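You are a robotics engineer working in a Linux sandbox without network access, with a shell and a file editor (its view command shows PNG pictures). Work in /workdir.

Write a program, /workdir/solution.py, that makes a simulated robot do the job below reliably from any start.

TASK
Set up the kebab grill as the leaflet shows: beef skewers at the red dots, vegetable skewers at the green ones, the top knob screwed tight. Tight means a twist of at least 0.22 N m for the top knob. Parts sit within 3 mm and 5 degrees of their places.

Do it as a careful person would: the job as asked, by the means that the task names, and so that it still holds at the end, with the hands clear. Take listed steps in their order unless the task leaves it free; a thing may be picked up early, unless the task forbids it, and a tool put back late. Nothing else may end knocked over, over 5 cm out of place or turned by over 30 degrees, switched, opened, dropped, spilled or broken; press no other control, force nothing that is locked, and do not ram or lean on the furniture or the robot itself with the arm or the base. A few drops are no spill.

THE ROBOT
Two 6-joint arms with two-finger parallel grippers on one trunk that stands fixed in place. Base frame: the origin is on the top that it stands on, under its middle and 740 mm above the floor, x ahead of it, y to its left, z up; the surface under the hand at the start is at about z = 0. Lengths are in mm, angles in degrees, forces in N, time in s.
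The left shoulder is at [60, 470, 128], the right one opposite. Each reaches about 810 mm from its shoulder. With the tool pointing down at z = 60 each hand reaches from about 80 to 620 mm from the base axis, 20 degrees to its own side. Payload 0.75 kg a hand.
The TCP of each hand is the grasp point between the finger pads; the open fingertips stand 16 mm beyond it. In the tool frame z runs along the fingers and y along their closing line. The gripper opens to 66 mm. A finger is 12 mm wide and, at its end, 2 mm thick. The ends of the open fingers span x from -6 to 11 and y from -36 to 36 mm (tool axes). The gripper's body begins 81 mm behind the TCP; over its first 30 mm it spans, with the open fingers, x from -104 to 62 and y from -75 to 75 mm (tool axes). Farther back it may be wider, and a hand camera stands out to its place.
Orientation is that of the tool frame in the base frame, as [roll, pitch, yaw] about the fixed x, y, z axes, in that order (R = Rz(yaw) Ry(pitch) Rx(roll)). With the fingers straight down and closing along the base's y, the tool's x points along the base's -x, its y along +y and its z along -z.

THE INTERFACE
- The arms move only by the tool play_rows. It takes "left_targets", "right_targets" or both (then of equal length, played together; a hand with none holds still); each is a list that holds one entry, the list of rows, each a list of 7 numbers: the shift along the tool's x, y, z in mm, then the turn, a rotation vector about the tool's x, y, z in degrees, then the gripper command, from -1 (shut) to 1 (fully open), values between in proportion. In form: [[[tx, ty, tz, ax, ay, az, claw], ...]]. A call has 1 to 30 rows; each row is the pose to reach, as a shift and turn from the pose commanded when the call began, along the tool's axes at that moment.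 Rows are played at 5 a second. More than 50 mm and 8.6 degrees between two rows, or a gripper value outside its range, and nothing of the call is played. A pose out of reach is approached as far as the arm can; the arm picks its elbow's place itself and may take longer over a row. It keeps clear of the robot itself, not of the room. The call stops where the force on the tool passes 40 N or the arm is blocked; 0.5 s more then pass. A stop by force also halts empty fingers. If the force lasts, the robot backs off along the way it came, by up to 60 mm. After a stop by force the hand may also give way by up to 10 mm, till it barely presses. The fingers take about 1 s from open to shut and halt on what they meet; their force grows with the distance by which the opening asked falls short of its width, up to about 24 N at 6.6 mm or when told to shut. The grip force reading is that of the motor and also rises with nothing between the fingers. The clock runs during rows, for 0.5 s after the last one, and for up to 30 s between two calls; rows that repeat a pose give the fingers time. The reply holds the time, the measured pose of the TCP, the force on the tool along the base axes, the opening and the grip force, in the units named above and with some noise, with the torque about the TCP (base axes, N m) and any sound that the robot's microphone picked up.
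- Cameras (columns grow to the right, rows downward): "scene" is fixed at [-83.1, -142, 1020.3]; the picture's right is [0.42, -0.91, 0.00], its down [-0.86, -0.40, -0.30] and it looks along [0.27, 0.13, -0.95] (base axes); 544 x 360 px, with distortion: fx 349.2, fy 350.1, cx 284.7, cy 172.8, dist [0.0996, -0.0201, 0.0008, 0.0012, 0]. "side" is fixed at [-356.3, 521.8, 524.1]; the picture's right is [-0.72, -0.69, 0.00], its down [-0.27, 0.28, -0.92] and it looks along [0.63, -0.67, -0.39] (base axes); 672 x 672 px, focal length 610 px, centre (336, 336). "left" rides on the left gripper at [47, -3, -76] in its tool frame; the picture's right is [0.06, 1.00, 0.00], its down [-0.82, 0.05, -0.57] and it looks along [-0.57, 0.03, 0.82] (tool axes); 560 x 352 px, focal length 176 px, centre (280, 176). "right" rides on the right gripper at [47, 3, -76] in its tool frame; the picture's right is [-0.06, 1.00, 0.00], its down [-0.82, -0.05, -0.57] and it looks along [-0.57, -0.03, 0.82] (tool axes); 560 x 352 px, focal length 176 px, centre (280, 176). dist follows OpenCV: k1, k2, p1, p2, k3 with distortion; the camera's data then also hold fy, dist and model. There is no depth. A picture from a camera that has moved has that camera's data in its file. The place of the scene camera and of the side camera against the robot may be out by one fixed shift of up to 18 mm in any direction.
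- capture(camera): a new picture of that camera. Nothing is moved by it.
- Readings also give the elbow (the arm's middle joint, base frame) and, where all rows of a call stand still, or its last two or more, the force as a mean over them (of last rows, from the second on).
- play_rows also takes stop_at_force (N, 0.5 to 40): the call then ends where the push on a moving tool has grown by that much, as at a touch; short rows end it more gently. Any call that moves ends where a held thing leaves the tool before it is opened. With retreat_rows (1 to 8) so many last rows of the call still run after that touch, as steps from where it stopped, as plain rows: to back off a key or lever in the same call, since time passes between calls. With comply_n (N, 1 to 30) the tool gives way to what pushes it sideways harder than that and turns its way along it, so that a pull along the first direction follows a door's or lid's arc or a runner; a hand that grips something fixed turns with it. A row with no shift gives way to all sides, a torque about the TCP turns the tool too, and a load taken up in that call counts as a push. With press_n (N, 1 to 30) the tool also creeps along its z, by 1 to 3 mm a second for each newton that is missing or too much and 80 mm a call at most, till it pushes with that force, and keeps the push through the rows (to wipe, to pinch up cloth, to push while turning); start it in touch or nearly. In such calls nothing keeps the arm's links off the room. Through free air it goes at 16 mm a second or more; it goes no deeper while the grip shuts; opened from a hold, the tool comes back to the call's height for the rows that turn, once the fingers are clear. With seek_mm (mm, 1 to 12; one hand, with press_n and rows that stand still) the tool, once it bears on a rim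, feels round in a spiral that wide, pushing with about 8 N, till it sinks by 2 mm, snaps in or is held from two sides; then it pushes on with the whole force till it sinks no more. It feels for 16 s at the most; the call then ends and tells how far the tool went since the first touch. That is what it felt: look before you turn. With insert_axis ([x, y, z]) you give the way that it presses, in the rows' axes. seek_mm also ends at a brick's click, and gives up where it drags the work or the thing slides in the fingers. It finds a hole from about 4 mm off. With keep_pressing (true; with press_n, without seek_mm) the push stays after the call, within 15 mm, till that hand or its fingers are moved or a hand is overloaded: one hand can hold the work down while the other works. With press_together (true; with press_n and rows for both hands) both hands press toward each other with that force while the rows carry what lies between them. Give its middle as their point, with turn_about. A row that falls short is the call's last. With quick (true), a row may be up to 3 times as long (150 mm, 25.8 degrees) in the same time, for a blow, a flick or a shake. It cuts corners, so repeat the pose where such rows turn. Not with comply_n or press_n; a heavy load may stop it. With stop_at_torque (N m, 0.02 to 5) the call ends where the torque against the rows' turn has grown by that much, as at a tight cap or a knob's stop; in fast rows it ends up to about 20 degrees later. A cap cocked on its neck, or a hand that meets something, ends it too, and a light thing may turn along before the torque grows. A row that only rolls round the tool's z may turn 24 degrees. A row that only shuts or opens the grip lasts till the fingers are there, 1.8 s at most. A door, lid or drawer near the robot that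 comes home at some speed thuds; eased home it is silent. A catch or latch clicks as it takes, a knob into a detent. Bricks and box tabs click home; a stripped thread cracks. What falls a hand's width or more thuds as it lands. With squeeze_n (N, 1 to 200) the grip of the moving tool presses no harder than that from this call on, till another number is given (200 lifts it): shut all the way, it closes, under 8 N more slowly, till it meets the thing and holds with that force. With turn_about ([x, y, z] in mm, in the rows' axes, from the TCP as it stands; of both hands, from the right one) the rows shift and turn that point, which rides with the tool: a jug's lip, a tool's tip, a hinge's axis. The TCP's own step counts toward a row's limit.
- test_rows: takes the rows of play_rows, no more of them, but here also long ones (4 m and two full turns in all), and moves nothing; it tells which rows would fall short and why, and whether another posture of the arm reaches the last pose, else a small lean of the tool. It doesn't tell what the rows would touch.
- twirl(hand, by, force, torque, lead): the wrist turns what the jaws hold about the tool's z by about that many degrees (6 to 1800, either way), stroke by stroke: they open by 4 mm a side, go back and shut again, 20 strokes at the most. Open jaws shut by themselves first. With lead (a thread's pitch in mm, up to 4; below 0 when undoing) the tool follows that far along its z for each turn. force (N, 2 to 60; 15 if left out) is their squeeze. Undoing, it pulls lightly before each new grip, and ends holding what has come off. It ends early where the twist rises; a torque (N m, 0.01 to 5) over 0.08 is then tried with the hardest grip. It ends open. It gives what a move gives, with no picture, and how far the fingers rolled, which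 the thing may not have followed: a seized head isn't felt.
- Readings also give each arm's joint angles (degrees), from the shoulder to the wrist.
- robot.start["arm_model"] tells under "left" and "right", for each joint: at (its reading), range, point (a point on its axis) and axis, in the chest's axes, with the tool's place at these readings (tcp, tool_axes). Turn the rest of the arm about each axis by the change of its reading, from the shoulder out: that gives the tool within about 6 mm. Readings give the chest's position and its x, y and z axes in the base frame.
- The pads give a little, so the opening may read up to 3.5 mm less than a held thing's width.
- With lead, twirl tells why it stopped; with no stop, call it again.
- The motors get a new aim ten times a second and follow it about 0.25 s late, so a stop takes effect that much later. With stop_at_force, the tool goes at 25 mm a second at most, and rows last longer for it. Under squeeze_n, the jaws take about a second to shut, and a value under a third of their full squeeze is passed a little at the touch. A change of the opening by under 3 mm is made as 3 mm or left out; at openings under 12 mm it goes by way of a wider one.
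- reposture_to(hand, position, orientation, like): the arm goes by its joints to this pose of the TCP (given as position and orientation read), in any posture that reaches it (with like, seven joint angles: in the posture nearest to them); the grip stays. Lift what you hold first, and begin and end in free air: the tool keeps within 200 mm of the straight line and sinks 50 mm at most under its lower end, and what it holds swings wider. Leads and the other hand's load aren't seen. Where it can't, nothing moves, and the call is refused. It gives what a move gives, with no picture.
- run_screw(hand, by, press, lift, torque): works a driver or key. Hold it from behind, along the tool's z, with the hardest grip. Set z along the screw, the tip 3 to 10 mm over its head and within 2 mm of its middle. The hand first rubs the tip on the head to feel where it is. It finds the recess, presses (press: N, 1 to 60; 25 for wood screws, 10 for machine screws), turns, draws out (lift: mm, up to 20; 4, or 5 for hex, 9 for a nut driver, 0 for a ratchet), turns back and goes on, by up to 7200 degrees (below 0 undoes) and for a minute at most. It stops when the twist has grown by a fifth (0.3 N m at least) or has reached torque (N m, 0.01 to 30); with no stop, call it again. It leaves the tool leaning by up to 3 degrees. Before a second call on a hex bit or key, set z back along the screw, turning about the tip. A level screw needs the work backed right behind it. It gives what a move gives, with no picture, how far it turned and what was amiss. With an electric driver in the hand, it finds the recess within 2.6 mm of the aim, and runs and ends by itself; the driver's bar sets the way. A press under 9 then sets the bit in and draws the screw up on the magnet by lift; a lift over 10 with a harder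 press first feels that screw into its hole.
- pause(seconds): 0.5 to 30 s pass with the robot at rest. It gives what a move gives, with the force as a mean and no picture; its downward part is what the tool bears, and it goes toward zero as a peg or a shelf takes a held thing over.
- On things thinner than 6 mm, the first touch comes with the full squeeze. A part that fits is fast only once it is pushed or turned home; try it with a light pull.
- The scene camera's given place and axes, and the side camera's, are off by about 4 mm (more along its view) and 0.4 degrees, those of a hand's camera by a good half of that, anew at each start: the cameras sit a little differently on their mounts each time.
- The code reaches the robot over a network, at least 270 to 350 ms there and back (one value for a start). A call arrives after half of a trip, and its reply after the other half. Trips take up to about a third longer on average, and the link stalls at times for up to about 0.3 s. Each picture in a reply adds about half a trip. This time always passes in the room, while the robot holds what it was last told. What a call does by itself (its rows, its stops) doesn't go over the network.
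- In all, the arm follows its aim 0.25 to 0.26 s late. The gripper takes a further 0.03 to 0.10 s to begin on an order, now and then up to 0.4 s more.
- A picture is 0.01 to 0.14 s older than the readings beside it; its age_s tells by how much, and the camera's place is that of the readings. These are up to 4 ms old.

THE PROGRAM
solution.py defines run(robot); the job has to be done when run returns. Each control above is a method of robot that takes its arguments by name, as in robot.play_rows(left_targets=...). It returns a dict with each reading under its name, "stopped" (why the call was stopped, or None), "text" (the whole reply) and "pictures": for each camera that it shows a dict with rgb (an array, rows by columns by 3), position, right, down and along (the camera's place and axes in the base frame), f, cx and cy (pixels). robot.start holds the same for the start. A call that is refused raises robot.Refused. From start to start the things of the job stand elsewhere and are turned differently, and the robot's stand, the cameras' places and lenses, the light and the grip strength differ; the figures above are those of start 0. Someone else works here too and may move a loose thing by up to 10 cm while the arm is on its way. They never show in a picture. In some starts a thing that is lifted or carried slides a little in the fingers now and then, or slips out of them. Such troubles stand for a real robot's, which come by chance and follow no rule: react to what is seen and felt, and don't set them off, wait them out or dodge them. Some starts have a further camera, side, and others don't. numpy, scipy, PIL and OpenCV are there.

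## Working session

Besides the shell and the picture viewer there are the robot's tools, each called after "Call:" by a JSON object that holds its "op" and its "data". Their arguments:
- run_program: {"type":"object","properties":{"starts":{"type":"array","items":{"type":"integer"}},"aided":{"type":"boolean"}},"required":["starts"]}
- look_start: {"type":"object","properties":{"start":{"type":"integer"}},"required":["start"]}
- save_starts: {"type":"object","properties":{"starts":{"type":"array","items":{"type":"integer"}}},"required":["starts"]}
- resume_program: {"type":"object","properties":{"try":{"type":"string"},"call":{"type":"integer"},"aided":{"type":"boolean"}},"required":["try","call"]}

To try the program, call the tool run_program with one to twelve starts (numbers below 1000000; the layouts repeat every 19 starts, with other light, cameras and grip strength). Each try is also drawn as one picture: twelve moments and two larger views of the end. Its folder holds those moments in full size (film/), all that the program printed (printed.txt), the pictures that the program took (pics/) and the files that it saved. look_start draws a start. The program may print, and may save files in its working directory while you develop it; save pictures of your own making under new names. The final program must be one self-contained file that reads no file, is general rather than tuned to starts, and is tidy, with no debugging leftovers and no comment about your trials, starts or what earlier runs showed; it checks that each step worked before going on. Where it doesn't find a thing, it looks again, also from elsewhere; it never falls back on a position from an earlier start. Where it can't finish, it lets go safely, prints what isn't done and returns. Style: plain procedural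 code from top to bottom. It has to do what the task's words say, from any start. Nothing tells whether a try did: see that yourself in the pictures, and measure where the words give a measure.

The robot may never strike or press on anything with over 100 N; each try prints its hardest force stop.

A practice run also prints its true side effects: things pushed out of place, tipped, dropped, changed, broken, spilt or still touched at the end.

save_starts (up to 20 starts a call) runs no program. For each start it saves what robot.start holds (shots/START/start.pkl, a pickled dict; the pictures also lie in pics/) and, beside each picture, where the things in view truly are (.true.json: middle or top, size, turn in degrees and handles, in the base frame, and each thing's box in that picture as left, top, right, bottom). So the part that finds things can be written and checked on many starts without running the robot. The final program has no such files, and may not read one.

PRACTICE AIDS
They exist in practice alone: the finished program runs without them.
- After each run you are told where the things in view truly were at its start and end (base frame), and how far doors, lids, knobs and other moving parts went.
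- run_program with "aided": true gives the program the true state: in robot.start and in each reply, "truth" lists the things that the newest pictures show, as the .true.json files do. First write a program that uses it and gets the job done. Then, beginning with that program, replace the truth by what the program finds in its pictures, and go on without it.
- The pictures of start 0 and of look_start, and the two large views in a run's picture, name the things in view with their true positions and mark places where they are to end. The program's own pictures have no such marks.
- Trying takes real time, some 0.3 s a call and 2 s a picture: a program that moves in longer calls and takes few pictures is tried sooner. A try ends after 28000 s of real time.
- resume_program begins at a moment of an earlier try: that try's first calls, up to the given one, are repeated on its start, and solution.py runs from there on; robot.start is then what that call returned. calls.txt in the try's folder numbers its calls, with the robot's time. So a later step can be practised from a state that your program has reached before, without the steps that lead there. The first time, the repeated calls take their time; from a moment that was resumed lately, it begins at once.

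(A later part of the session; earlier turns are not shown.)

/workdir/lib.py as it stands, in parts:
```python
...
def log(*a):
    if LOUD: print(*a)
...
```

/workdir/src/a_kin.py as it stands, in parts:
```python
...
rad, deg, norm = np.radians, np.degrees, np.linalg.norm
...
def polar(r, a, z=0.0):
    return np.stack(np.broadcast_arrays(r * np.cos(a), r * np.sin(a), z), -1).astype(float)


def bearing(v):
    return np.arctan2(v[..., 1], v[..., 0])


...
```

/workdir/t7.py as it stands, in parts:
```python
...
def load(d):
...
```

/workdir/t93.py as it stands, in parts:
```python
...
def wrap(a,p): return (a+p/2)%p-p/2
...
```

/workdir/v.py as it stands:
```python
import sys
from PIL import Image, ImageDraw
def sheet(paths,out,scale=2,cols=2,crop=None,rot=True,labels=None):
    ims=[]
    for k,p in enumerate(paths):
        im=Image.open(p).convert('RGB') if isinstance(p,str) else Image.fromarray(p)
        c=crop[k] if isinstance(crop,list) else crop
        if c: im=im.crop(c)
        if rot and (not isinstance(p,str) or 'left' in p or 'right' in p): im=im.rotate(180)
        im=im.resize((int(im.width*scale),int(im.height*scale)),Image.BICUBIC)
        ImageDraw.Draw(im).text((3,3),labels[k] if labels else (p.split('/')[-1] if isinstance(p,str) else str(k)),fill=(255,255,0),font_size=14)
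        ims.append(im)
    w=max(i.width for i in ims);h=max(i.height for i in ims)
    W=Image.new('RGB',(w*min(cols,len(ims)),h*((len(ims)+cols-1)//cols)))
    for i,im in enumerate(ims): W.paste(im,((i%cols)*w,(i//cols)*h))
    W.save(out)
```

Call:
{"op": "run_program", "data": {"starts": [301,302,305,310,311,312,313,314,315,316], "aided": true}}

```text
start 301: the program ran to its end; ended at 1936 s after 779 calls; force stops 0; side effects: none; picture: runs/020_start301/film.png
truly, at the start (base frame, mm): kebab grill base middle [296.0, 19.0, 127.0], turned -97.0 degrees; heater collar middle [408.0, -173.0, 10.0], turned -93.0 degrees; heater guard middle [468.0, -7.0, 82.0], turned -88.0 degrees; drip cup middle [296.0, -159.0, 21.0], turned -130.0 degrees; beef skewer middle [199.0, 250.0, 107.0], turned -95.0 degrees; drip cup middle [180.0, -186.0, 21.0], turned 146.0 degrees; vegetable skewer middle [194.0, 188.0, 107.0], turned -95.0 degrees; drip cup middle [258.0, -284.0, 21.0], turned -45.0 degrees; beef skewer middle [255.0, 182.0, 107.0], turned -95.0 degrees; drip cup middle [164.0, -365.0, 21.0], turned 68.0 degrees; vegetable skewer middle [261.0, 244.0, 107.0], turned -95.0 degrees; drip cup middle [353.0, -264.0, 21.0], turned -106.0 degrees; beef skewer middle [323.0, 239.0, 107.0], turned -95.0 degrees; drip cup middle [342.0, -366.0, 21.0], turned 18.0 degrees; vegetable skewer middle [317.0, 177.0, 107.0], turned -95.0 degrees; top star middle [519.0, 143.0, 8.0], turned -27.0 degrees
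truly, at the end (base frame, mm): kebab grill base middle [296.0, 19.0, 127.0], turned -97.0 degrees; heater collar middle [296.0, 18.0, 55.0], turned -113.0 degrees; heater guard middle [295.0, 17.0, 139.0], turned -83.0 degrees; drip cup middle [259.0, -28.0, 66.0], turned 116.0 degrees; beef skewer middle [330.0, 68.0, 155.0], turned -44.0 degrees; drip cup middle [332.0, 67.0, 66.0], turned 68.0 degrees; vegetable skewer middle [270.0, 75.0, 155.0], turned -128.0 degrees; drip cup middle [355.0, 12.0, 66.0], turned -134.0 degrees; beef skewer middle [234.0, 25.0, 155.0], turned -152.0 degrees; drip cup middle [319.0, -36.0, 66.0], turned -13.0 degrees; vegetable skewer middle [357.0, 12.0, 155.0], turned -43.0 degrees; drip cup middle [237.0, 26.0, 66.0], turned -9.0 degrees; beef skewer middle [321.0, -38.0, 155.0], turned -34.0 degrees; drip cup middle [273.0, 73.0, 66.0], turned 169.0 degrees; vegetable skewer middle [261.0, -28.0, 155.0], turned -22.0 degrees; top star middle [295.0, 18.0, 230.0], turned -38.0 degrees
Trying again: a move was stopped in row 8 (left hand): the held thing left the tool; the commanded pose is now the measured one
Trying again: the star doesn't go on
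done
real 3623 cpu 90+1 MB 440

start 302: the program ran to its end; ended at 2427 s after 1029 calls; force stops 0; side effects: none; picture: runs/020_start302/film.png
truly, at the start (base frame, mm): kebab grill base middle [295.0, -14.0, 127.0], turned -100.0 degrees; heater collar middle [432.0, -214.0, 10.0], turned -71.0 degrees; heater guard middle [468.0, 5.0, 82.0], turned -79.0 degrees; drip cup middle [240.0, -204.0, 21.0], turned -86.0 degrees; beef skewer middle [205.0, 231.0, 107.0], turned -85.0 degrees; drip cup middle [443.0, -365.0, 21.0], turned -71.0 degrees; vegetable skewer middle [210.0, 169.0, 107.0], turned -85.0 degrees; drip cup middle [346.0, -344.0, 21.0], turned -14.0 degrees; beef skewer middle [272.0, 174.0, 107.0], turned -85.0 degrees; drip cup middle [342.0, -240.0, 21.0], turned -164.0 degrees; vegetable skewer middle [267.0, 236.0, 107.0], turned -85.0 degrees; drip cup middle [219.0, -313.0, 21.0], turned -26.0 degrees; beef skewer middle [329.0, 241.0, 107.0], turned -85.0 degrees; drip cup middle [113.0, -207.0, 21.0], turned -178.0 degrees; vegetable skewer middle [334.0, 179.0, 107.0], turned -85.0 degrees; top star middle [527.0, 205.0, 8.0], turned 10.0 degrees
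truly, at the end (base frame, mm): kebab grill base middle [295.0, -14.0, 127.0], turned -100.0 degrees; heater collar middle [296.0, -15.0, 55.0], turned 12.0 degrees; heater guard middle [296.0, -16.0, 139.0], turned -79.0 degrees; drip cup middle [334.0, 33.0, 66.0], turned -177.0 degrees; beef skewer middle [332.0, 31.0, 155.0], turned -89.0 degrees; drip cup middle [237.0, -4.0, 66.0], turned -10.0 degrees; vegetable skewer middle [357.0, -24.0, 155.0], turned -155.0 degrees; drip cup middle [274.0, 42.0, 66.0], turned 130.0 degrees; beef skewer middle [238.0, -6.0, 155.0], turned -96.0 degrees; drip cup middle [316.0, -70.0, 66.0], turned 122.0 degrees; vegetable skewer middle [274.0, 40.0, 155.0], turned -132.0 degrees; drip cup middle [354.0, -24.0, 66.0], turned -127.0 degrees; beef skewer middle [318.0, -70.0, 155.0], turned -38.0 degrees; drip cup middle [257.0, -61.0, 66.0], turned 54.0 degrees; vegetable skewer middle [259.0, -60.0, 155.0], turned -27.0 degrees; top star middle [296.0, -14.0, 230.0], turned -41.0 degrees
Trying again: the collar isn't where it was
Trying again: a move was stopped in row 8 (left hand): the held thing left the tool; the commanded pose is now the measured one
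Trying again: the star doesn't go on
Trying again: a move was stopped in row 7 (left hand): the held thing left the tool; the commanded pose is now the measured one
done
real 4304 cpu 132+2 MB 439

start 305: the program ran to its end; ended at 1904 s after 793 calls; force stops 0; side effects: none; picture: runs/020_start305/film.png
truly, at the start (base frame, mm): kebab grill base middle [229.0, 104.0, 127.0], turned -93.0 degrees; heater collar middle [413.0, -183.0, 10.0], turned -82.0 degrees; heater guard middle [293.0, -71.0, 82.0], turned -75.0 degrees; drip cup middle [211.0, -90.0, 21.0], turned -132.0 degrees; beef skewer middle [208.0, 348.0, 107.0], turned -93.0 degrees; drip cup middle [88.0, -83.0, 21.0], turned 6.0 degrees; vegetable skewer middle [205.0, 287.0, 107.0], turned -93.0 degrees; drip cup middle [109.0, -185.0, 21.0], turned -110.0 degrees; beef skewer middle [266.0, 283.0, 107.0], turned -93.0 degrees; drip cup middle [190.0, -270.0, 21.0], turned -146.0 degrees; vegetable skewer middle [270.0, 345.0, 107.0], turned -93.0 degrees; drip cup middle [299.0, -152.0, 21.0], turned 64.0 degrees; beef skewer middle [331.0, 342.0, 107.0], turned -93.0 degrees; drip cup middle [301.0, -263.0, 21.0], turned -70.0 degrees; vegetable skewer middle [328.0, 280.0, 107.0], turned -93.0 degrees; top star middle [495.0, 261.0, 8.0], turned 78.0 degrees
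truly, at the end (base frame, mm): kebab grill base middle [229.0, 104.0, 127.0], turned -93.0 degrees; heater collar middle [229.0, 105.0, 55.0], turned -116.0 degrees; heater guard middle [229.0, 105.0, 139.0], turned -78.0 degrees; drip cup middle [201.0, 158.0, 66.0], turned -118.0 degrees; beef skewer middle [257.0, 49.0, 155.0], turned -169.0 degrees; drip cup middle [262.0, 155.0, 66.0], turned 1.0 degrees; vegetable skewer middle [198.0, 54.0, 155.0], turned -119.0 degrees; drip cup middle [288.0, 101.0, 66.0], turned -177.0 degrees; beef skewer middle [168.0, 106.0, 155.0], turned -159.0 degrees; drip cup middle [197.0, 54.0, 66.0], turned 26.0 degrees; vegetable skewer middle [199.0, 158.0, 155.0], turned -155.0 degrees; drip cup middle [256.0, 51.0, 66.0], turned -9.0 degrees; beef skewer middle [259.0, 154.0, 155.0], turned -107.0 degrees; drip cup middle [169.0, 108.0, 66.0], turned 89.0 degrees; vegetable skewer middle [288.0, 103.0, 155.0], turned 155.0 degrees; top star middle [228.0, 104.0, 230.0], turned 26.0 degrees
Trying again: the collar isn't where it was
Trying again: the beef skewer isn't where it was
Trying again: the star doesn't go on
done
real 3664 cpu 98+2 MB 443

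start 310: the program ran to its end; ended at 1410 s after 583 calls; force stops 0; side effects: none; picture: runs/020_start310/film.png
truly, at the start (base frame, mm): kebab grill base middle [238.0, 12.0, 127.0], turned -67.0 degrees; heater collar middle [480.0, -215.0, 10.0], turned -90.0 degrees; heater guard middle [493.0, -15.0, 82.0], turned 40.0 degrees; drip cup middle [126.0, -256.0, 21.0], turned -46.0 degrees; beef skewer middle [210.0, 255.0, 107.0], turned -71.0 degrees; drip cup middle [409.0, -351.0, 21.0], turned 89.0 degrees; vegetable skewer middle [230.0, 197.0, 107.0], turned -71.0 degrees; drip cup middle [260.0, -203.0, 21.0], turned -116.0 degrees; beef skewer middle [289.0, 217.0, 107.0], turned -71.0 degrees; drip cup middle [219.0, -289.0, 21.0], turned 5.0 degrees; vegetable skewer middle [268.0, 276.0, 107.0], turned -71.0 degrees; drip cup middle [369.0, -183.0, 21.0], turned -116.0 degrees; beef skewer middle [327.0, 296.0, 107.0], turned -71.0 degrees; drip cup middle [344.0, -276.0, 21.0], turned 7.0 degrees; vegetable skewer middle [347.0, 238.0, 107.0], turned -71.0 degrees; top star middle [563.0, 196.0, 8.0], turned 11.0 degrees
truly, at the end (base frame, mm): kebab grill base middle [238.0, 12.0, 127.0], turned -67.0 degrees; heater collar middle [239.0, 11.0, 55.0], turned 15.0 degrees; heater guard middle [238.0, 11.0, 139.0], turned 50.0 degrees; drip cup middle [246.0, 72.0, 66.0], turned -128.0 degrees; beef skewer middle [288.0, -24.0, 155.0], turned -108.0 degrees; drip cup middle [286.0, -24.0, 66.0], turned 59.0 degrees; vegetable skewer middle [232.0, -48.0, 155.0], turned -118.0 degrees; drip cup middle [189.0, 47.0, 66.0], turned 11.0 degrees; beef skewer middle [183.0, -14.0, 155.0], turned -77.0 degrees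; drip cup middle [293.0, 36.0, 66.0], turned -58.0 degrees; vegetable skewer middle [188.0, 46.0, 155.0], turned -115.0 degrees; drip cup middle [231.0, -48.0, 66.0], turned 143.0 degrees; beef skewer middle [243.0, 71.0, 155.0], turned -78.0 degrees; drip cup middle [183.0, -11.0, 66.0], turned -174.0 degrees; vegetable skewer middle [291.0, 36.0, 155.0], turned -74.0 degrees; top star middle [238.0, 12.0, 230.0], turned -67.0 degrees
Trying again: the cup isn't where it was
done
real 2741 cpu 70+1 MB 438

start 311: the program ran to its end; ended at 1381 s after 574 calls; force stops 0; side effects: none; picture: runs/020_start311/film.png
truly, at the start (base frame, mm): kebab grill base middle [310.0, 40.0, 127.0], turned -90.0 degrees; heater collar middle [290.0, -339.0, 10.0], turned -53.0 degrees; heater guard middle [442.0, 299.0, 82.0], turned -63.0 degrees; drip cup middle [117.0, -117.0, 21.0], turned -73.0 degrees; beef skewer middle [211.0, 311.0, 107.0], turned -97.0 degrees; drip cup middle [205.0, -116.0, 21.0], turned -91.0 degrees; vegetable skewer middle [204.0, 250.0, 107.0], turned -97.0 degrees; drip cup middle [109.0, 29.0, 21.0], turned 163.0 degrees; beef skewer middle [265.0, 242.0, 107.0], turned -97.0 degrees; drip cup middle [312.0, -242.0, 21.0], turned -156.0 degrees; vegetable skewer middle [273.0, 304.0, 107.0], turned -97.0 degrees; drip cup middle [378.0, -141.0, 21.0], turned -111.0 degrees; beef skewer middle [334.0, 297.0, 107.0], turned -97.0 degrees; drip cup middle [406.0, -305.0, 21.0], turned 108.0 degrees; vegetable skewer middle [327.0, 235.0, 107.0], turned -97.0 degrees; top star middle [500.0, 135.0, 8.0], turned -90.0 degrees
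truly, at the end (base frame, mm): kebab grill base middle [310.0, 40.0, 127.0], turned -90.0 degrees; heater collar middle [309.0, 40.0, 55.0], turned 100.0 degrees; heater guard middle [309.0, 40.0, 139.0], turned -158.0 degrees; drip cup middle [339.0, 92.0, 66.0], turned -122.0 degrees; beef skewer middle [249.0, 37.0, 155.0], turned -168.0 degrees; drip cup middle [280.0, 92.0, 66.0], turned -59.0 degrees; vegetable skewer middle [278.0, 91.0, 155.0], turned -52.0 degrees; drip cup middle [370.0, 40.0, 66.0], turned -112.0 degrees; beef skewer middle [337.0, 91.0, 155.0], turned -105.0 degrees; drip cup middle [279.0, -12.0, 66.0], turned 1.0 degrees; vegetable skewer middle [371.0, 40.0, 155.0], turned -42.0 degrees; drip cup middle [250.0, 40.0, 66.0], turned -117.0 degrees; beef skewer middle [341.0, -13.0, 155.0], turned -25.0 degrees; drip cup middle [339.0, -12.0, 66.0], turned 0.0 degrees; vegetable skewer middle [281.0, -13.0, 155.0], turned -176.0 degrees; top star middle [309.0, 39.0, 230.0], turned -90.0 degrees
done
real 2869 cpu 63+1 MB 439

start 312: the program ran to its end; ended at 1391 s after 595 calls; force stops 0; side effects: none; picture: runs/020_start312/film.png
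truly, at the start (base frame, mm): kebab grill base middle [248.0, 83.0, 127.0], turned -97.0 degrees; heater collar middle [407.0, -207.0, 10.0], turned -102.0 degrees; heater guard middle [432.0, 15.0, 82.0], turned -4.0 degrees; drip cup middle [212.0, -200.0, 21.0], turned -9.0 degrees; beef skewer middle [231.0, 303.0, 107.0], turned -82.0 degrees; drip cup middle [4.0, -106.0, 21.0], turned -95.0 degrees; vegetable skewer middle [240.0, 242.0, 107.0], turned -82.0 degrees; drip cup middle [103.0, -118.0, 21.0], turned -83.0 degrees; beef skewer middle [301.0, 250.0, 107.0], turned -82.0 degrees; drip cup middle [171.0, -314.0, 21.0], turned 31.0 degrees; vegetable skewer middle [293.0, 311.0, 107.0], turned -82.0 degrees; drip cup middle [409.0, -122.0, 21.0], turned -67.0 degrees; beef skewer middle [354.0, 320.0, 107.0], turned -82.0 degrees; drip cup middle [297.0, -258.0, 21.0], turned -46.0 degrees; vegetable skewer middle [363.0, 258.0, 107.0], turned -82.0 degrees; top star middle [535.0, 169.0, 8.0], turned -21.0 degrees
truly, at the end (base frame, mm): kebab grill base middle [248.0, 84.0, 127.0], turned -97.0 degrees; heater collar middle [248.0, 84.0, 55.0], turned -108.0 degrees; heater guard middle [249.0, 85.0, 139.0], turned -46.0 degrees; drip cup middle [224.0, 139.0, 66.0], turned 21.0 degrees; beef skewer middle [188.0, 88.0, 155.0], turned -20.0 degrees; drip cup middle [212.0, 36.0, 66.0], turned -127.0 degrees; vegetable skewer middle [224.0, 137.0, 155.0], turned -28.0 degrees; drip cup middle [284.0, 132.0, 66.0], turned -90.0 degrees; beef skewer middle [273.0, 29.0, 155.0], turned -59.0 degrees; drip cup middle [308.0, 77.0, 66.0], turned -76.0 degrees; vegetable skewer middle [308.0, 78.0, 155.0], turned -100.0 degrees; drip cup middle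 [271.0, 29.0, 66.0], turned -70.0 degrees; beef skewer middle [282.0, 131.0, 155.0], turned -90.0 degrees; drip cup middle [188.0, 90.0, 66.0], turned 94.0 degrees; vegetable skewer middle [214.0, 34.0, 155.0], turned -107.0 degrees; top star middle [248.0, 83.0, 230.0], turned -37.0 degrees
done
real 2784 cpu 62+1 MB 440

start 313: the program ran to its end; ended at 1417 s after 583 calls; force stops 0; side effects: none; picture: runs/020_start313/film.png
truly, at the start (base frame, mm): kebab grill base middle [289.0, 22.0, 127.0], turned -76.0 degrees; heater collar middle [174.0, -372.0, 10.0], turned 105.0 degrees; heater guard middle [469.0, -67.0, 82.0], turned -32.0 degrees; drip cup middle [136.0, -150.0, 21.0], turned 179.0 degrees; beef skewer middle [276.0, 251.0, 107.0], turned -92.0 degrees; drip cup middle [444.0, -381.0, 21.0], turned 137.0 degrees; vegetable skewer middle [274.0, 189.0, 107.0], turned -92.0 degrees; drip cup middle [427.0, -265.0, 21.0], turned -142.0 degrees; beef skewer middle [336.0, 186.0, 107.0], turned -92.0 degrees; drip cup middle [191.0, -247.0, 21.0], turned -134.0 degrees; vegetable skewer middle [338.0, 248.0, 107.0], turned -92.0 degrees; drip cup middle [298.0, -159.0, 21.0], turned -66.0 degrees; beef skewer middle [400.0, 246.0, 107.0], turned -92.0 degrees; drip cup middle [326.0, -268.0, 21.0], turned 61.0 degrees; vegetable skewer middle [398.0, 184.0, 107.0], turned -92.0 degrees; top star middle [580.0, 189.0, 8.0], turned 139.0 degrees
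truly, at the end (base frame, mm): kebab grill base middle [289.0, 22.0, 127.0], turned -76.0 degrees; heater collar middle [289.0, 23.0, 55.0], turned -87.0 degrees; heater guard middle [288.0, 22.0, 139.0], turned 1.0 degrees; drip cup middle [305.0, 80.0, 66.0], turned 94.0 degrees; beef skewer middle [332.0, -19.0, 155.0], turned -96.0 degrees; drip cup middle [231.0, 8.0, 66.0], turned -126.0 degrees; vegetable skewer middle [246.0, 66.0, 155.0], turned -56.0 degrees; drip cup middle [273.0, -36.0, 66.0], turned 14.0 degrees; beef skewer middle [231.0, 6.0, 155.0], turned -138.0 degrees; drip cup middle [248.0, 66.0, 66.0], turned -32.0 degrees; vegetable skewer middle [274.0, -34.0, 155.0], turned -38.0 degrees; drip cup middle [347.0, 36.0, 66.0], turned 174.0 degrees; beef skewer middle [303.0, 81.0, 155.0], turned -89.0 degrees; drip cup middle [330.0, -20.0, 66.0], turned -45.0 degrees; vegetable skewer middle [349.0, 38.0, 155.0], turned -166.0 degrees; top star middle [289.0, 23.0, 230.0], turned 103.0 degrees
done
real 2858 cpu 68+1 MB 439

start 314: the program ran to its end; ended at 1405 s after 591 calls; force stops 0; side effects: none; picture: runs/020_start314/film.png
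truly, at the start (base frame, mm): kebab grill base middle [245.0, 89.0, 127.0], turned -13.0 degrees; heater collar middle [421.0, -227.0, 10.0], turned -10.0 degrees; heater guard middle [361.0, -98.0, 82.0], turned -91.0 degrees; drip cup middle [124.0, -99.0, 21.0], turned 14.0 degrees; beef skewer middle [225.0, 319.0, 107.0], turned -88.0 degrees; drip cup middle [243.0, -270.0, 21.0], turned 23.0 degrees; vegetable skewer middle [227.0, 257.0, 107.0], turned -88.0 degrees; drip cup middle [339.0, -255.0, 21.0], turned -118.0 degrees; beef skewer middle [289.0, 259.0, 107.0], turned -88.0 degrees; drip cup middle [212.0, -109.0, 21.0], turned -102.0 degrees; vegetable skewer middle [287.0, 321.0, 107.0], turned -88.0 degrees; drip cup middle [77.0, -269.0, 21.0], turned -7.0 degrees; beef skewer middle [349.0, 323.0, 107.0], turned -88.0 degrees; drip cup middle [319.0, -175.0, 21.0], turned 94.0 degrees; vegetable skewer middle [351.0, 261.0, 107.0], turned -88.0 degrees; top star middle [542.0, 222.0, 8.0], turned 164.0 degrees
truly, at the end (base frame, mm): kebab grill base middle [245.0, 89.0, 127.0], turned -13.0 degrees; heater collar middle [246.0, 89.0, 55.0], turned -1.0 degrees; heater guard middle [246.0, 90.0, 139.0], turned -128.0 degrees; drip cup middle [303.0, 106.0, 66.0], turned 18.0 degrees; beef skewer middle [200.0, 128.0, 155.0], turned -152.0 degrees; drip cup middle [289.0, 48.0, 66.0], turned -103.0 degrees; vegetable skewer middle [189.0, 71.0, 155.0], turned -134.0 degrees; drip cup middle [187.0, 72.0, 66.0], turned -14.0 degrees; beef skewer middle [233.0, 29.0, 155.0], turned -111.0 degrees; drip cup middle [259.0, 147.0, 66.0], turned -77.0 degrees; vegetable skewer middle [258.0, 145.0, 155.0], turned 163.0 degrees; drip cup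 middle [232.0, 30.0, 66.0], turned 177.0 degrees; beef skewer middle [301.0, 106.0, 155.0], turned -90.0 degrees; drip cup middle [201.0, 130.0, 66.0], turned 145.0 degrees; vegetable skewer middle [291.0, 47.0, 155.0], turned -90.0 degrees; top star middle [245.0, 88.0, 230.0], turned 105.0 degrees
Trying again: the cup isn't where it was
Trying again: the knob isn't where it was
done
real 2761 cpu 67+1 MB 440

start 315: the program ran to its end; ended at 1455 s after 650 calls; force stops 0; side effects: none; picture: runs/020_start315/film.png
truly, at the start (base frame, mm): kebab grill base middle [280.0, 12.0, 127.0], turned -83.0 degrees; heater collar middle [481.0, -182.0, 10.0], turned -87.0 degrees; heater guard middle [477.0, 11.0, 82.0], turned -92.0 degrees; drip cup middle [408.0, -182.0, 21.0], turned 91.0 degrees; beef skewer middle [286.0, 323.0, 107.0], turned -93.0 degrees; drip cup middle [118.0, -172.0, 21.0], turned 137.0 degrees; vegetable skewer middle [282.0, 261.0, 107.0], turned -93.0 degrees; drip cup middle [204.0, 209.0, 21.0], turned 12.0 degrees; beef skewer middle [344.0, 258.0, 107.0], turned -93.0 degrees; drip cup middle [308.0, -231.0, 21.0], turned 146.0 degrees; vegetable skewer middle [348.0, 320.0, 107.0], turned -93.0 degrees; drip cup middle [316.0, -328.0, 21.0], turned 11.0 degrees; beef skewer middle [409.0, 316.0, 107.0], turned -93.0 degrees; drip cup middle [142.0, -309.0, 21.0], turned -132.0 degrees; vegetable skewer middle [406.0, 254.0, 107.0], turned -93.0 degrees; top star middle [553.0, 167.0, 8.0], turned -114.0 degrees
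truly, at the end (base frame, mm): kebab grill base middle [280.0, 12.0, 127.0], turned -83.0 degrees; heater collar middle [280.0, 12.0, 55.0], turned -23.0 degrees; heater guard middle [280.0, 11.0, 139.0], turned -82.0 degrees; drip cup middle [315.0, -35.0, 66.0], turned 37.0 degrees; beef skewer middle [301.0, 68.0, 155.0], turned -131.0 degrees; drip cup middle [339.0, 20.0, 66.0], turned 104.0 degrees; vegetable skewer middle [340.0, 21.0, 155.0], turned 157.0 degrees; drip cup middle [303.0, 68.0, 66.0], turned 131.0 degrees; beef skewer middle [222.0, 5.0, 155.0], turned -137.0 degrees; drip cup middle [256.0, -44.0, 66.0], turned 45.0 degrees; vegetable skewer middle [244.0, 58.0, 155.0], turned -156.0 degrees; drip cup middle [244.0, 60.0, 66.0], turned 142.0 degrees; beef skewer middle [317.0, -36.0, 155.0], turned -147.0 degrees; drip cup middle [219.0, 5.0, 66.0], turned 0.0 degrees; vegetable skewer middle [255.0, -45.0, 155.0], turned -159.0 degrees; top star middle [279.0, 12.0, 230.0], turned -144.0 degrees
Trying again: the cup isn't in the fingers
Trying again: the cup isn't where it was
done
real 2907 cpu 76+1 MB 440

start 316: the program ran to its end; ended at 1507 s after 659 calls; force stops 0; side effects: none; picture: runs/020_start316/film.png
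truly, at the start (base frame, mm): kebab grill base middle [310.0, -10.0, 127.0], turned -90.0 degrees; heater collar middle [452.0, -262.0, 10.0], turned -44.0 degrees; heater guard middle [580.0, 194.0, 82.0], turned -126.0 degrees; drip cup middle [216.0, -212.0, 21.0], turned -111.0 degrees; beef skewer middle [221.0, 270.0, 107.0], turned -102.0 degrees; drip cup middle [327.0, -277.0, 21.0], turned 165.0 degrees; vegetable skewer middle [208.0, 209.0, 107.0], turned -102.0 degrees; drip cup middle [291.0, -171.0, 21.0], turned 1.0 degrees; beef skewer middle [269.0, 196.0, 107.0], turned -102.0 degrees; drip cup middle [42.0, -184.0, 21.0], turned -64.0 degrees; vegetable skewer middle [282.0, 257.0, 107.0], turned -102.0 degrees; drip cup middle [157.0, -81.0, 21.0], turned -154.0 degrees; beef skewer middle [343.0, 244.0, 107.0], turned -102.0 degrees; drip cup middle [225.0, -374.0, 21.0], turned 157.0 degrees; vegetable skewer middle [330.0, 183.0, 107.0], turned -102.0 degrees; top star middle [511.0, 77.0, 8.0], turned -89.0 degrees
truly, at the end (base frame, mm): kebab grill base middle [310.0, -10.0, 127.0], turned -90.0 degrees; heater collar middle [311.0, -10.0, 55.0], turned 78.0 degrees; heater guard middle [311.0, -9.0, 139.0], turned -180.0 degrees; drip cup middle [369.0, -10.0, 66.0], turned 175.0 degrees; beef skewer middle [338.0, 41.0, 155.0], turned -13.0 degrees; drip cup middle [279.0, 42.0, 66.0], turned -56.0 degrees; vegetable skewer middle [280.0, 40.0, 155.0], turned -130.0 degrees; drip cup middle [279.0, -62.0, 66.0], turned -52.0 degrees; beef skewer middle [249.0, -11.0, 155.0], turned -152.0 degrees; drip cup middle [340.0, 42.0, 66.0], turned -126.0 degrees; vegetable skewer middle [370.0, -9.0, 155.0], turned -37.0 degrees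; drip cup middle [250.0, -10.0, 66.0], turned -125.0 degrees; beef skewer middle [341.0, -63.0, 155.0], turned -39.0 degrees; drip cup middle [340.0, -62.0, 66.0], turned 112.0 degrees; vegetable skewer middle [282.0, -61.0, 155.0], turned 170.0 degrees; top star middle [310.0, -11.0, 230.0], turned -151.0 degrees
Trying again: the knob isn't where it was
done
real 2951 cpu 75+1 MB 440
```

```bash
cd /workdir; python t74.py runs/020_*; sort -k2 -n mem.txt | head -3; python dig.py star runs/020_*; grep -h "rings\|TRUE\|caged" runs/020_*/log.txt
```

```text
01 yawerr 0.7 base [ 1.4 -0.1] star [-1. -1.] -1.7 0 | 0v(1.4,-0.2)=1.4/1 1b(-0.4,1.6)=1.7/2 2v(1.7,1.3)=2.2/2 3b(2.3,0.9)=2.4/2 4v(-1.4,-0.3)=1.4/1 5b(2.2,0.0)=2.2/2 | cups max 2.0 [('co', ((0.0), (-1.0)), 0), ('gu', ((-1.0), (-2.0)), 0)]
02 yawerr 0.0 base [-1.2 -1.6] star [1. 0.] -1.0 0 | 0v(2.8,0.9)=2.9/2 1b(-1.7,0.5)=1.8/1 2v(-2.1,1.2)=2.4/1 3b(-2.5,2.0)=3.2/1 4v(-1.6,1.9)=2.5/2 5b(0.5,2.4)=2.5/1 | cups max 1.2 [('co', ((1.0), (-1.0)), 0), ('gu', ((1.0), (-2.0)), 0)]
05 yawerr -0.4 base [ 5.4 -0.9] star [-1.  0.] -0.6 0 | 0v(-1.0,2.5)=2.7/1 1b(-1.7,2.4)=3.0/2 2v(1.7,2.6)=3.1/1 3b(1.0,1.6)=1.9/2 4v(-1.2,1.6)=2.0/1 5b(1.7,0.4)=1.8/2 | cups max 1.2 [('co', ((0.0), (1.0)), 0), ('gu', ((0.0), (1.0)), 0)]
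10 yawerr 0.5 base [-1.4 -3.7] star [0. 0.] -0.5 0 | 0v(-1.8,0.9)=2.0/2 1b(-0.8,1.7)=1.9/2 2v(0.4,2.4)=2.4/1 3b(0.8,1.9)=2.1/2 4v(0.3,0.8)=0.9/1 5b(1.6,0.8)=1.8/2 | cups max 1.3 [('co', ((1.0), (-1.0)), 0), ('gu', ((0.0), (-1.0)), 0)]
11 yawerr 0.1 base [ 9.5 -2.2] star [-1. -1.] -0.1 0 | 0v(1.0,-0.1)=1.0/1 1b(-2.3,2.0)=3.1/1 2v(0.2,2.1)=2.1/2 3b(1.0,2.9)=3.0/2 4v(0.4,1.2)=1.3/2 5b(1.4,0.2)=1.4/2 | cups max 1.1 [('co', ((-1.0), (0.0)), 0), ('gu', ((-1.0), (0.0)), 0)]
12 yawerr 1.2 base [0.6 1.4] star [ 0. -1.] -1.2 0 | 0v(0.3,0.1)=0.3/1 1b(-2.0,-0.1)=2.0/2 2v(-1.8,0.1)=1.8/2 3b(0.1,2.0)=2.0/1 4v(0.4,1.6)=1.7/2 5b(0.4,0.2)=0.5/2 | cups max 1.7 [('co', ((0.0), (0.0)), 0), ('gu', ((1.0), (1.0)), 0)]
13 yawerr 0.9 base [2.7 3.5] star [0. 1.] -1.9 0 | 0v(2.1,0.1)=2.1/2 1b(0.6,1.9)=2.0/1 2v(1.5,-0.6)=1.6/1 3b(0.2,0.6)=0.6/1 4v(-2.0,0.1)=2.0/2 5b(-0.6,1.5)=1.7/2 | cups max 2.0 [('co', ((0.0), (1.0)), 0), ('gu', ((-1.0), (0.0)), 0)]
14 yawerr -0.5 base [ 2.7 -4.3] star [ 0. -1.] -1.5 0 | 0v(-2.5,0.5)=2.6/1 1b(-0.5,2.7)=2.8/1 2v(-1.2,1.4)=1.8/2 3b(1.1,2.4)=2.6/1 4v(2.3,1.2)=2.6/1 5b(-1.5,0.4)=1.5/2 | cups max 1.2 [('co', ((1.0), (0.0)), 0), ('gu', ((1.0), (1.0)), 0)]
15 yawerr 0.8 base [3.5 5.2] star [-1.  0.] -1.8 0 | 0v(0.7,0.8)=1.0/1 1b(-0.2,1.7)=1.7/1 2v(-1.6,0.3)=1.6/1 3b(-1.6,-0.9)=1.8/2 4v(2.2,-1.6)=2.7/1 5b(0.6,-0.2)=0.6/1 | cups max 1.9 [('co', ((0.0), (0.0)), 0), ('gu', ((0.0), (-1.0)), 0)]
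16 yawerr 0.4 base [-3.3  0. ] star [ 0. -1.] -1.4 0 | 0v(0.0,0.5)=0.5/1 1b(-1.8,0.8)=2.0/2 2v(-1.7,0.5)=1.8/2 3b(1.0,0.5)=1.1/2 4v(-1.8,0.8)=2.0/1 5b(1.4,-0.1)=1.4/1 | cups max 1.4 [('co', ((1.0), (0.0)), 0), ('gu', ((1.0), (1.0)), 0)]
10:58:27 1631 29 15 4 3 255 15 4 3 240 15 4 3 209 15 4 3 256 15 4 3 250 15 4 3 255 15 4 3 273 15 4 3 255 15 4 3 260 15 4 3 265
10:58:12 1676 29 15 4 3 255 15 4 3 240 15 4 3 209 15 4 3 256 15 4 3 250 15 4 3 255 15 4 3 273 15 4 3 255 15 4 3 260 15 4 3 210
10:58:43 1713 29 15 4 3 255 15 4 3 193 15 4 3 209 15 4 3 214 15 4 3 250 15 4 3 255 15 4 3 273 15 4 3 255 15 4 3 260 15 4 3 265
301 st1@N l20u/13 L.98(2) L.92(1) L.97(1) L.95(1) L.99(1) L.92(1) H.85[0.2 -3.5 1.1] 36 30 w30 w30 w29 w29 46 | p110 TROUBLE the star doesn't go on | p110 PUT DOWN star 1 0.00 [140. -140. 0.4] 0. 4
301 st1@N r20u/13 L.98(0) L.88(0) H.71[-0.1 0.5 0.6] 38 32 w22 21 7 1 4 | p140 LEFT.82(0.8 -0.4 0.2) -1.45
302 st1@N l20u/13 L.96(1) L.93(0) L.97(2) L.90(0) L.00(3) L.91(1) H.73[0.2 -6.7 0.7] 35 32 w32 w28 28 28 w27 w27 45 | p129 TROUBLE the star doesn't go on | p129 PUT DOWN star 1 0.00 [120. -160. 0.7] 0. -0
302 st1@N l20u/13 L.93(2) L.89(1) L.95(3) L.88(0) L.94(3) L.85(1) | p169 TROUBLE a move was stopped in row 7 (lef
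302 st1@N l20u/13 L.99(3) L.86(0) L.96(3) L.86(0) L.95(1) L.86(1) H.71[-1. 0.6 0.1] 35 32 w24 21 7 0 7 | p181 LEFT.78(-0.6 0.4 0.6) -1.58
305 st1@N l20u/13 L.96(1) L.90(0) L.97(1) L.90(0) H.65[-0. -0.1 0.7] 38 32 w33 w33 w28 28 28 w27 w26 46 | p111 TROUBLE the star doesn't go on | p111 PUT DOWN star 1 0.00 [140. -120. 0.8] 0. 4
305 st1@N l20u/12 L.90(1) L.79(1) L.90(1) L.79(0) L.88(2) L.75(0) H.70[-0.4 -0.1 0.6] 38 32 w33 w28 25 10 1 3 | p148 LEFT.65(0.9 0. 0.4) -0.64
310 st1@N l20u/12 L.98(0) L.93(0) L.99(0) L.94(0) H.77[-0.4 -0.4 0.5] 34 21 8 0 3 | p98 LEFT.87(0.7 0.3 0.9) -1.40
311 st1@N l20u/13 L.98(1) L.90(0) L.96(1) L.93(1) H.74[-0.2 -0.6 0.4] 36 21 6 -1 3 | p94 LEFT.81(-0.6 -0.4 -0.2) -1.73
312 st1@N l20u/13 L.99(1) L.87(1) L.99(2) L.92(1) L.97(1) L.92(0) H.78[0.2 0.3 0.] 37 20 6 1 4 | p98 LEFT.68(-0.4 0.7 0.7) -1.94
313 st1@N l20o/12 L.90(2) L.87(0) H.73[-0.3 -0.2 0.6] 37 19 5 -2 3 | p92 LEFT.78(-0.7 0.2 -0.2) -1.69
314 st1@N l20u/13 L.95(1) L.86(0) L.97(0) L.90(0) H.81[-0. 0.5 0.3] 36 22 7 1 3 | p97 LEFT.84(0.5 -1.5 0.7) -2.07
315 st1@N l20u/13 L.96(2) L.90(1) H.71[-0.3 -0.2 -0.6] 38 21 7 -0 3 | p105 LEFT.89(-1. 1.1 0.9) -1.78
316 st1@N l20u/13 L.99(1) L.95(0) L.98(1) L.93(0) H.71[-0.6 0.1 -0.3] 38 32 w26 22 8 1 3 | p102 LEFT.81(0.1 0.3 1.2) -1.22
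669 1608s p142 rings 0.78 [1.  0.9 1. ] -1.33 [4.6 4.8 3.3 4.3 3.7 4.6] -1.46
914 2082s p183 rings 0.80 [ 0.5 -1.  -0.1] -1.51 [4.4 4.2 4.8 5.  4.7 4.4] -1.72
697 1612s p150 rings 0.84 [-0.  -0.3  1.1] -1.24 [5.  4.1 4.7 4.2 5.1 5.1] -1.76
474 1087s p100 rings 0.82 [-0.1  0.1  0.4] -1.54 [5.1 6.2 4.1 4.2 4.5 4.7] -1.58
447 987s p96 rings 0.78 [-1.6 -0.4 -0.1] -1.53 [4.3 4.1 4.1 5.2 3.8 5.1] -1.57
497 1086s p100 rings 0.76 [-0.2  0.7  1.3] -1.87 [4.9 4.6 4.5 4.7 4.7 5.4] -1.51
458 1071s p94 rings 0.64 [-0.8 -1.3 -0.8] -1.60 [3.6 4.5 3.9 4.2 4.4] -1.68
472 1065s p99 rings 0.88 [ 0.5 -1.1  1. ] -2.02 [4.9 4.3 4.4 4.1 4.6] -1.37
519 1097s p107 rings 0.59 [-0.7  0.9  0.4] -1.97 [4.6 5.  5.8 4.6 5.  5.4] -1.09
518 1127s p104 rings 0.81 [ 0.4 -0.9 -0.4] -1.06 [4.2 4.3 4.7 4.3 4.2 4.5] -1.68
```

View /workdir/runs/020_start302/film.png

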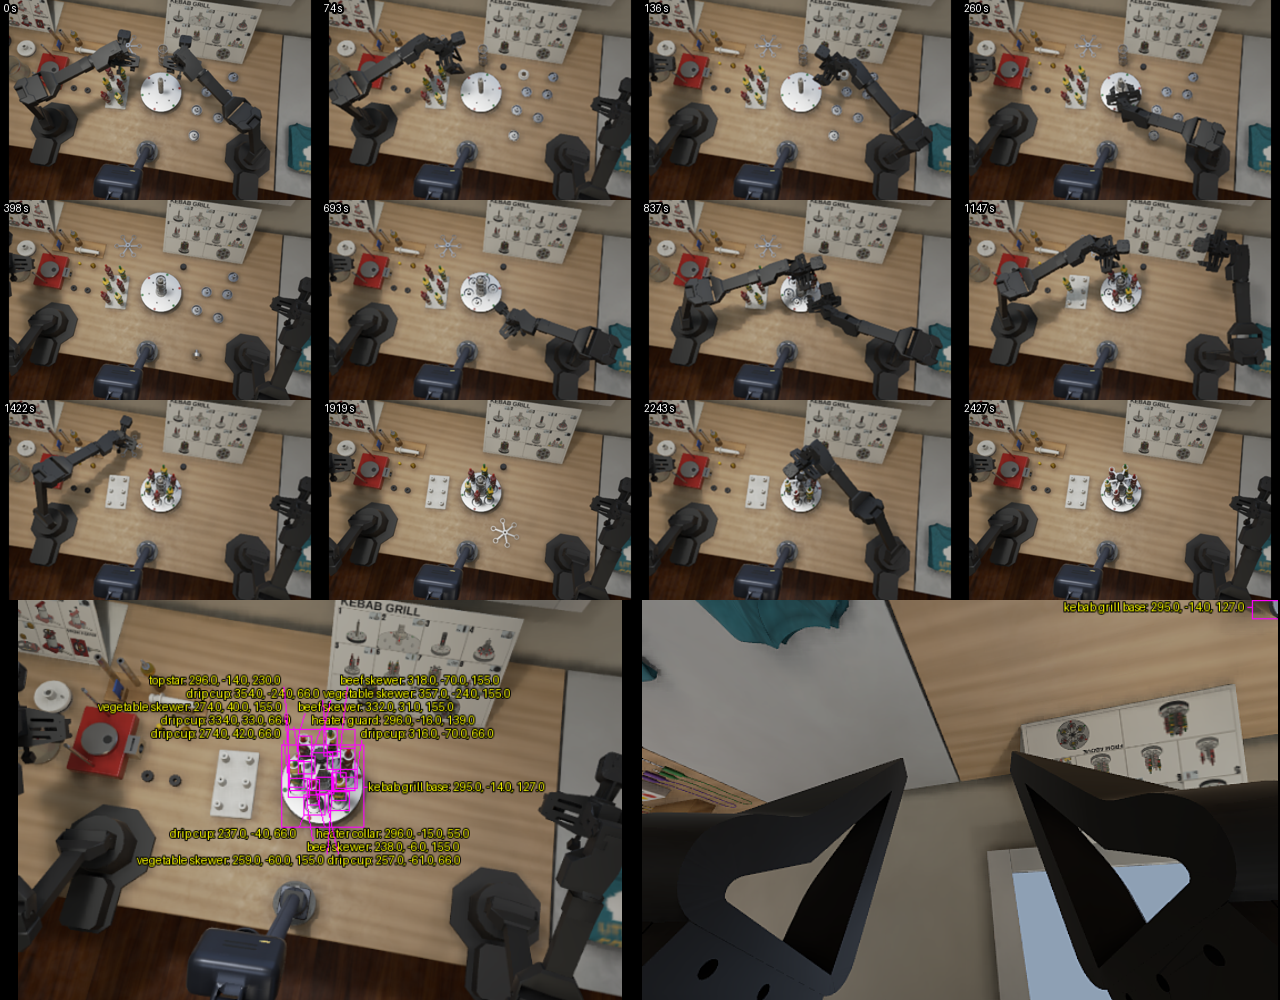

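```bash
cd /workdir && cat > t105.py <<'E'
# per skewer: at release, before star, after star, true end (middle), cup true
from lib import *
import re
rows=[]
for d in sys.argv[1:]:
    O=pickle.load(open(d+'/out.pkl','rb')); B=O['grill']['T']; L=open(d+'/log.txt').read().split('\n')
    nums=lambda s:[float(x) for x in re.findall(r'-?\d+\.?\d*',s)]
    left={};before={};after={};cur={};place=None;hand={}
    for l in L:
        w=l.split()
        if len(w)<4: continue
        if w[3]=='MOUNT':
            if 'skewer' in l: place=int(w[7]); hand[place]=w[8][0]
            if w[4]=='star': before=dict(cur)
        if w[3]=='LEFT' and 'skewer' in l: left[place]=nums(l.split('[')[1])[:2]
        if w[3]=='handle' and float(w[5])>0.5: cur[int(w[4])]=nums(l.split('[')[1])[:2]
        if w[3]=='rings': after=dict(cur)
    tr=O['truth'][max(O['truth'])]; b=[t for t in tr if 'base' in t['name']][0]; c=np.array(b['centre'][:2]); y0=bearing(B[:3,0])
    true={};cup={}
    for t in tr:
        p=np.array(t['centre'][:2])-c
        if 'cup' in t['name'] or 'skewer' in t['name']:
            k=int(np.round((bearing(p)-y0)/(np.pi/3)))%6; a=y0+k*np.pi/3
            (cup if 'cup' in t['name'] else true)[k]=(p@polar(1,a)[:2]-60,p@polar(1,a+np.pi/2)[:2])
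    for k in range(6):
        r=np.r_[left[k],before.get(k,[np.nan]*2),after.get(k,[np.nan]*2),true[k],cup[k]]; rows.append(r)
        if len(sys.argv)<5 or norm(true[k])>2.55: print(d[-3:],k,hand[k],'az %4.0f'%deg(wrap(y0+k*np.pi/3)),r.reshape(-1,2).round(1).tolist())
R=np.array(rows); R=R[~np.isnan(R).any(1)]
print('mean',R.mean(0).round(2)); print('std',R.std(0).round(2))
for i in (0,1):
    X=np.c_[R[:,4+i],R[:,8+i],np.ones(len(R))]; co=np.linalg.lstsq(X,R[:,6+i],rcond=None)[0]; print('true on after,cup',co.round(2),np.std(X@co-R[:,6+i]).round(2))
    X=np.c_[R[:,2+i],np.ones(len(R))]; co=np.linalg.lstsq(X,R[:,4+i],rcond=None)[0]; print('after on before',co.round(2),np.std(X@co-R[:,4+i]).round(2))
    X=np.c_[R[:,i],np.ones(len(R))]; co=np.linalg.lstsq(X,R[:,2+i],rcond=None)[0]; print('before on left',co.round(2),np.std(X@co-R[:,2+i]).round(2))
print('handle |after|',np.percentile(norm(R[:,4:6],axis=1),[10,50,90,97,100]).round(1))
E
python t105.py runs/020_* runs/019_start{100,111,366,304,306}; python - <<'E'
import pickle
O=pickle.load(open('/workdir/runs/020_start310/out.pkl','rb')); tr=O['truth'][max(O['truth'])]
for t in tr[:6]: print(t)
E
```

```text
302 0 r az  -10 [[3.1, 2.7], [3.2, 6.4], [2.9, 1.5], [2.8, 0.9], [-0.2, 0.3]]
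302 3 l az  170 [[-0.2, 6.5], [-1.3, 6.2], [-0.2, 3.9], [-2.5, 2.0], [-1.1, 0.2]]
305 0 l az   -3 [[-0.9, 4.3], [-0.6, 5.0], [0.6, 3.4], [-1.0, 2.5], [-0.9, 0.5]]
305 1 l az   57 [[-0.3, 4.8], [-2.9, 3.9], [-2.8, 1.7], [-1.7, 2.4], [0.7, 0.5]]
305 2 l az  117 [[0.8, 3.2], [2.4, 5.5], [2.4, 2.1], [1.7, 2.6], [0.8, 0.8]]
311 1 l az   60 [[1.7, 4.2], [0.3, 5.9], [-0.4, 3.8], [-2.3, 2.0], [-0.5, 0.7]]
311 3 l az -180 [[-1.2, 7.5], [-1.6, 7.4], [-0.4, 2.5], [1.0, 2.9], [-0.0, -0.1]]
314 0 l az  -44 [[2.8, 4.3], [3.1, 4.6], [2.6, 0.8], [2.3, 1.2], [0.1, 0.6]]
314 2 l az   76 [[-3.1, 5.6], [-2.8, 5.5], [-3.7, 1.3], [-2.5, 0.5], [-0.3, -0.0]]
314 3 l az  136 [[-1.5, 6.7], [-1.4, 6.9], [-0.4, 3.4], [-0.5, 2.7], [0.1, 0.6]]
314 5 l az -104 [[0.9, 5.7], [1.3, 6.5], [1.4, 2.7], [1.1, 2.4], [0.4, 1.2]]
315 4 l az -112 [[1.5, 3.6], [2.7, 5.1], [3.4, 0.1], [2.2, -1.6], [0.9, -1.1]]
100 0 l az   -4 [[0.9, 5.9], [0.2, 6.1], [0.9, 3.5], [-0.1, 2.7], [0.1, -0.3]]
111 0 l az   -7 [[2.6, 5.0], [1.8, 6.9], [-0.1, 2.0], [2.3, 1.2], [0.4, -0.0]]
111 4 l az -127 [[-3.2, 5.4], [-2.1, 7.0], [-1.9, 2.5], [0.4, 2.6], [-0.0, -0.2]]
111 5 r az  -67 [[5.5, 7.0], [0.6, 9.0], [2.8, 1.7], [2.6, 1.3], [0.0, 0.2]]
366 1 l az   57 [[1.1, 4.8], [1.1, 6.3], [2.8, 1.5], [1.9, 2.5], [0.7, 0.6]]
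304 0 l az    1 [[0.3, 6.0], [1.8, 7.1], [0.4, 1.9], [0.1, 2.7], [0.0, 0.7]]
mean [ 0.04  5.35 -0.14  5.97  0.17  2.58  0.05  1.19  0.02 -0.3 ]
std [1.78 1.25 1.97 1.29 1.99 1.17 1.38 0.93 0.56 0.7 ]
true on after,cup [ 0.46  0.33 -0.03] 1.03
after on before [0.82 0.28] 1.17
before on left [ 0.87 -0.17] 1.23
true on after,cup [0.23 0.75 0.81] 0.72
after on before [0.29 0.85] 1.1
before on left [0.58 2.86] 1.07
handle |after| [2.2 3.3 4.3 5.1 6.2]
{'name': 'kebab grill base', 'centre': [238.0, 12.0, 127.0], 'size': [206.0, 206.0, 254.0], 'yaw': -67.0, 'tilt': 0, 'foot_top_z': [0.0, 254.0]}
{'name': 'heater collar', 'centre': [239.0, 11.0, 55.0], 'size': [56.0, 56.0, 20.0], 'yaw': 15.0, 'tilt': 0, 'foot_top_z': [45.0, 65.0]}
{'name': 'heater guard', 'centre': [238.0, 11.0, 139.0], 'size': [46.0, 46.0, 164.0], 'yaw': 50.0, 'tilt': 0, 'foot_top_z': [57.0, 221.0]}
{'name': 'drip cup', 'centre': [246.0, 72.0, 66.0], 'size': [52.0, 49.0, 42.0], 'yaw': -128.0, 'tilt': 0, 'foot_top_z': [45.0, 87.0]}
{'name': 'beef skewer', 'centre': [288.0, -24.0, 155.0], 'size': [27.0, 26.0, 190.0], 'yaw': -108.0, 'tilt': 2, 'foot_top_z': [60.0, 250.0]}
{'name': 'drip cup', 'centre': [286.0, -24.0, 66.0], 'size': [52.0, 49.0, 42.0], 'yaw': 59.0, 'tilt': 0, 'foot_top_z': [45.0, 87.0]}
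```

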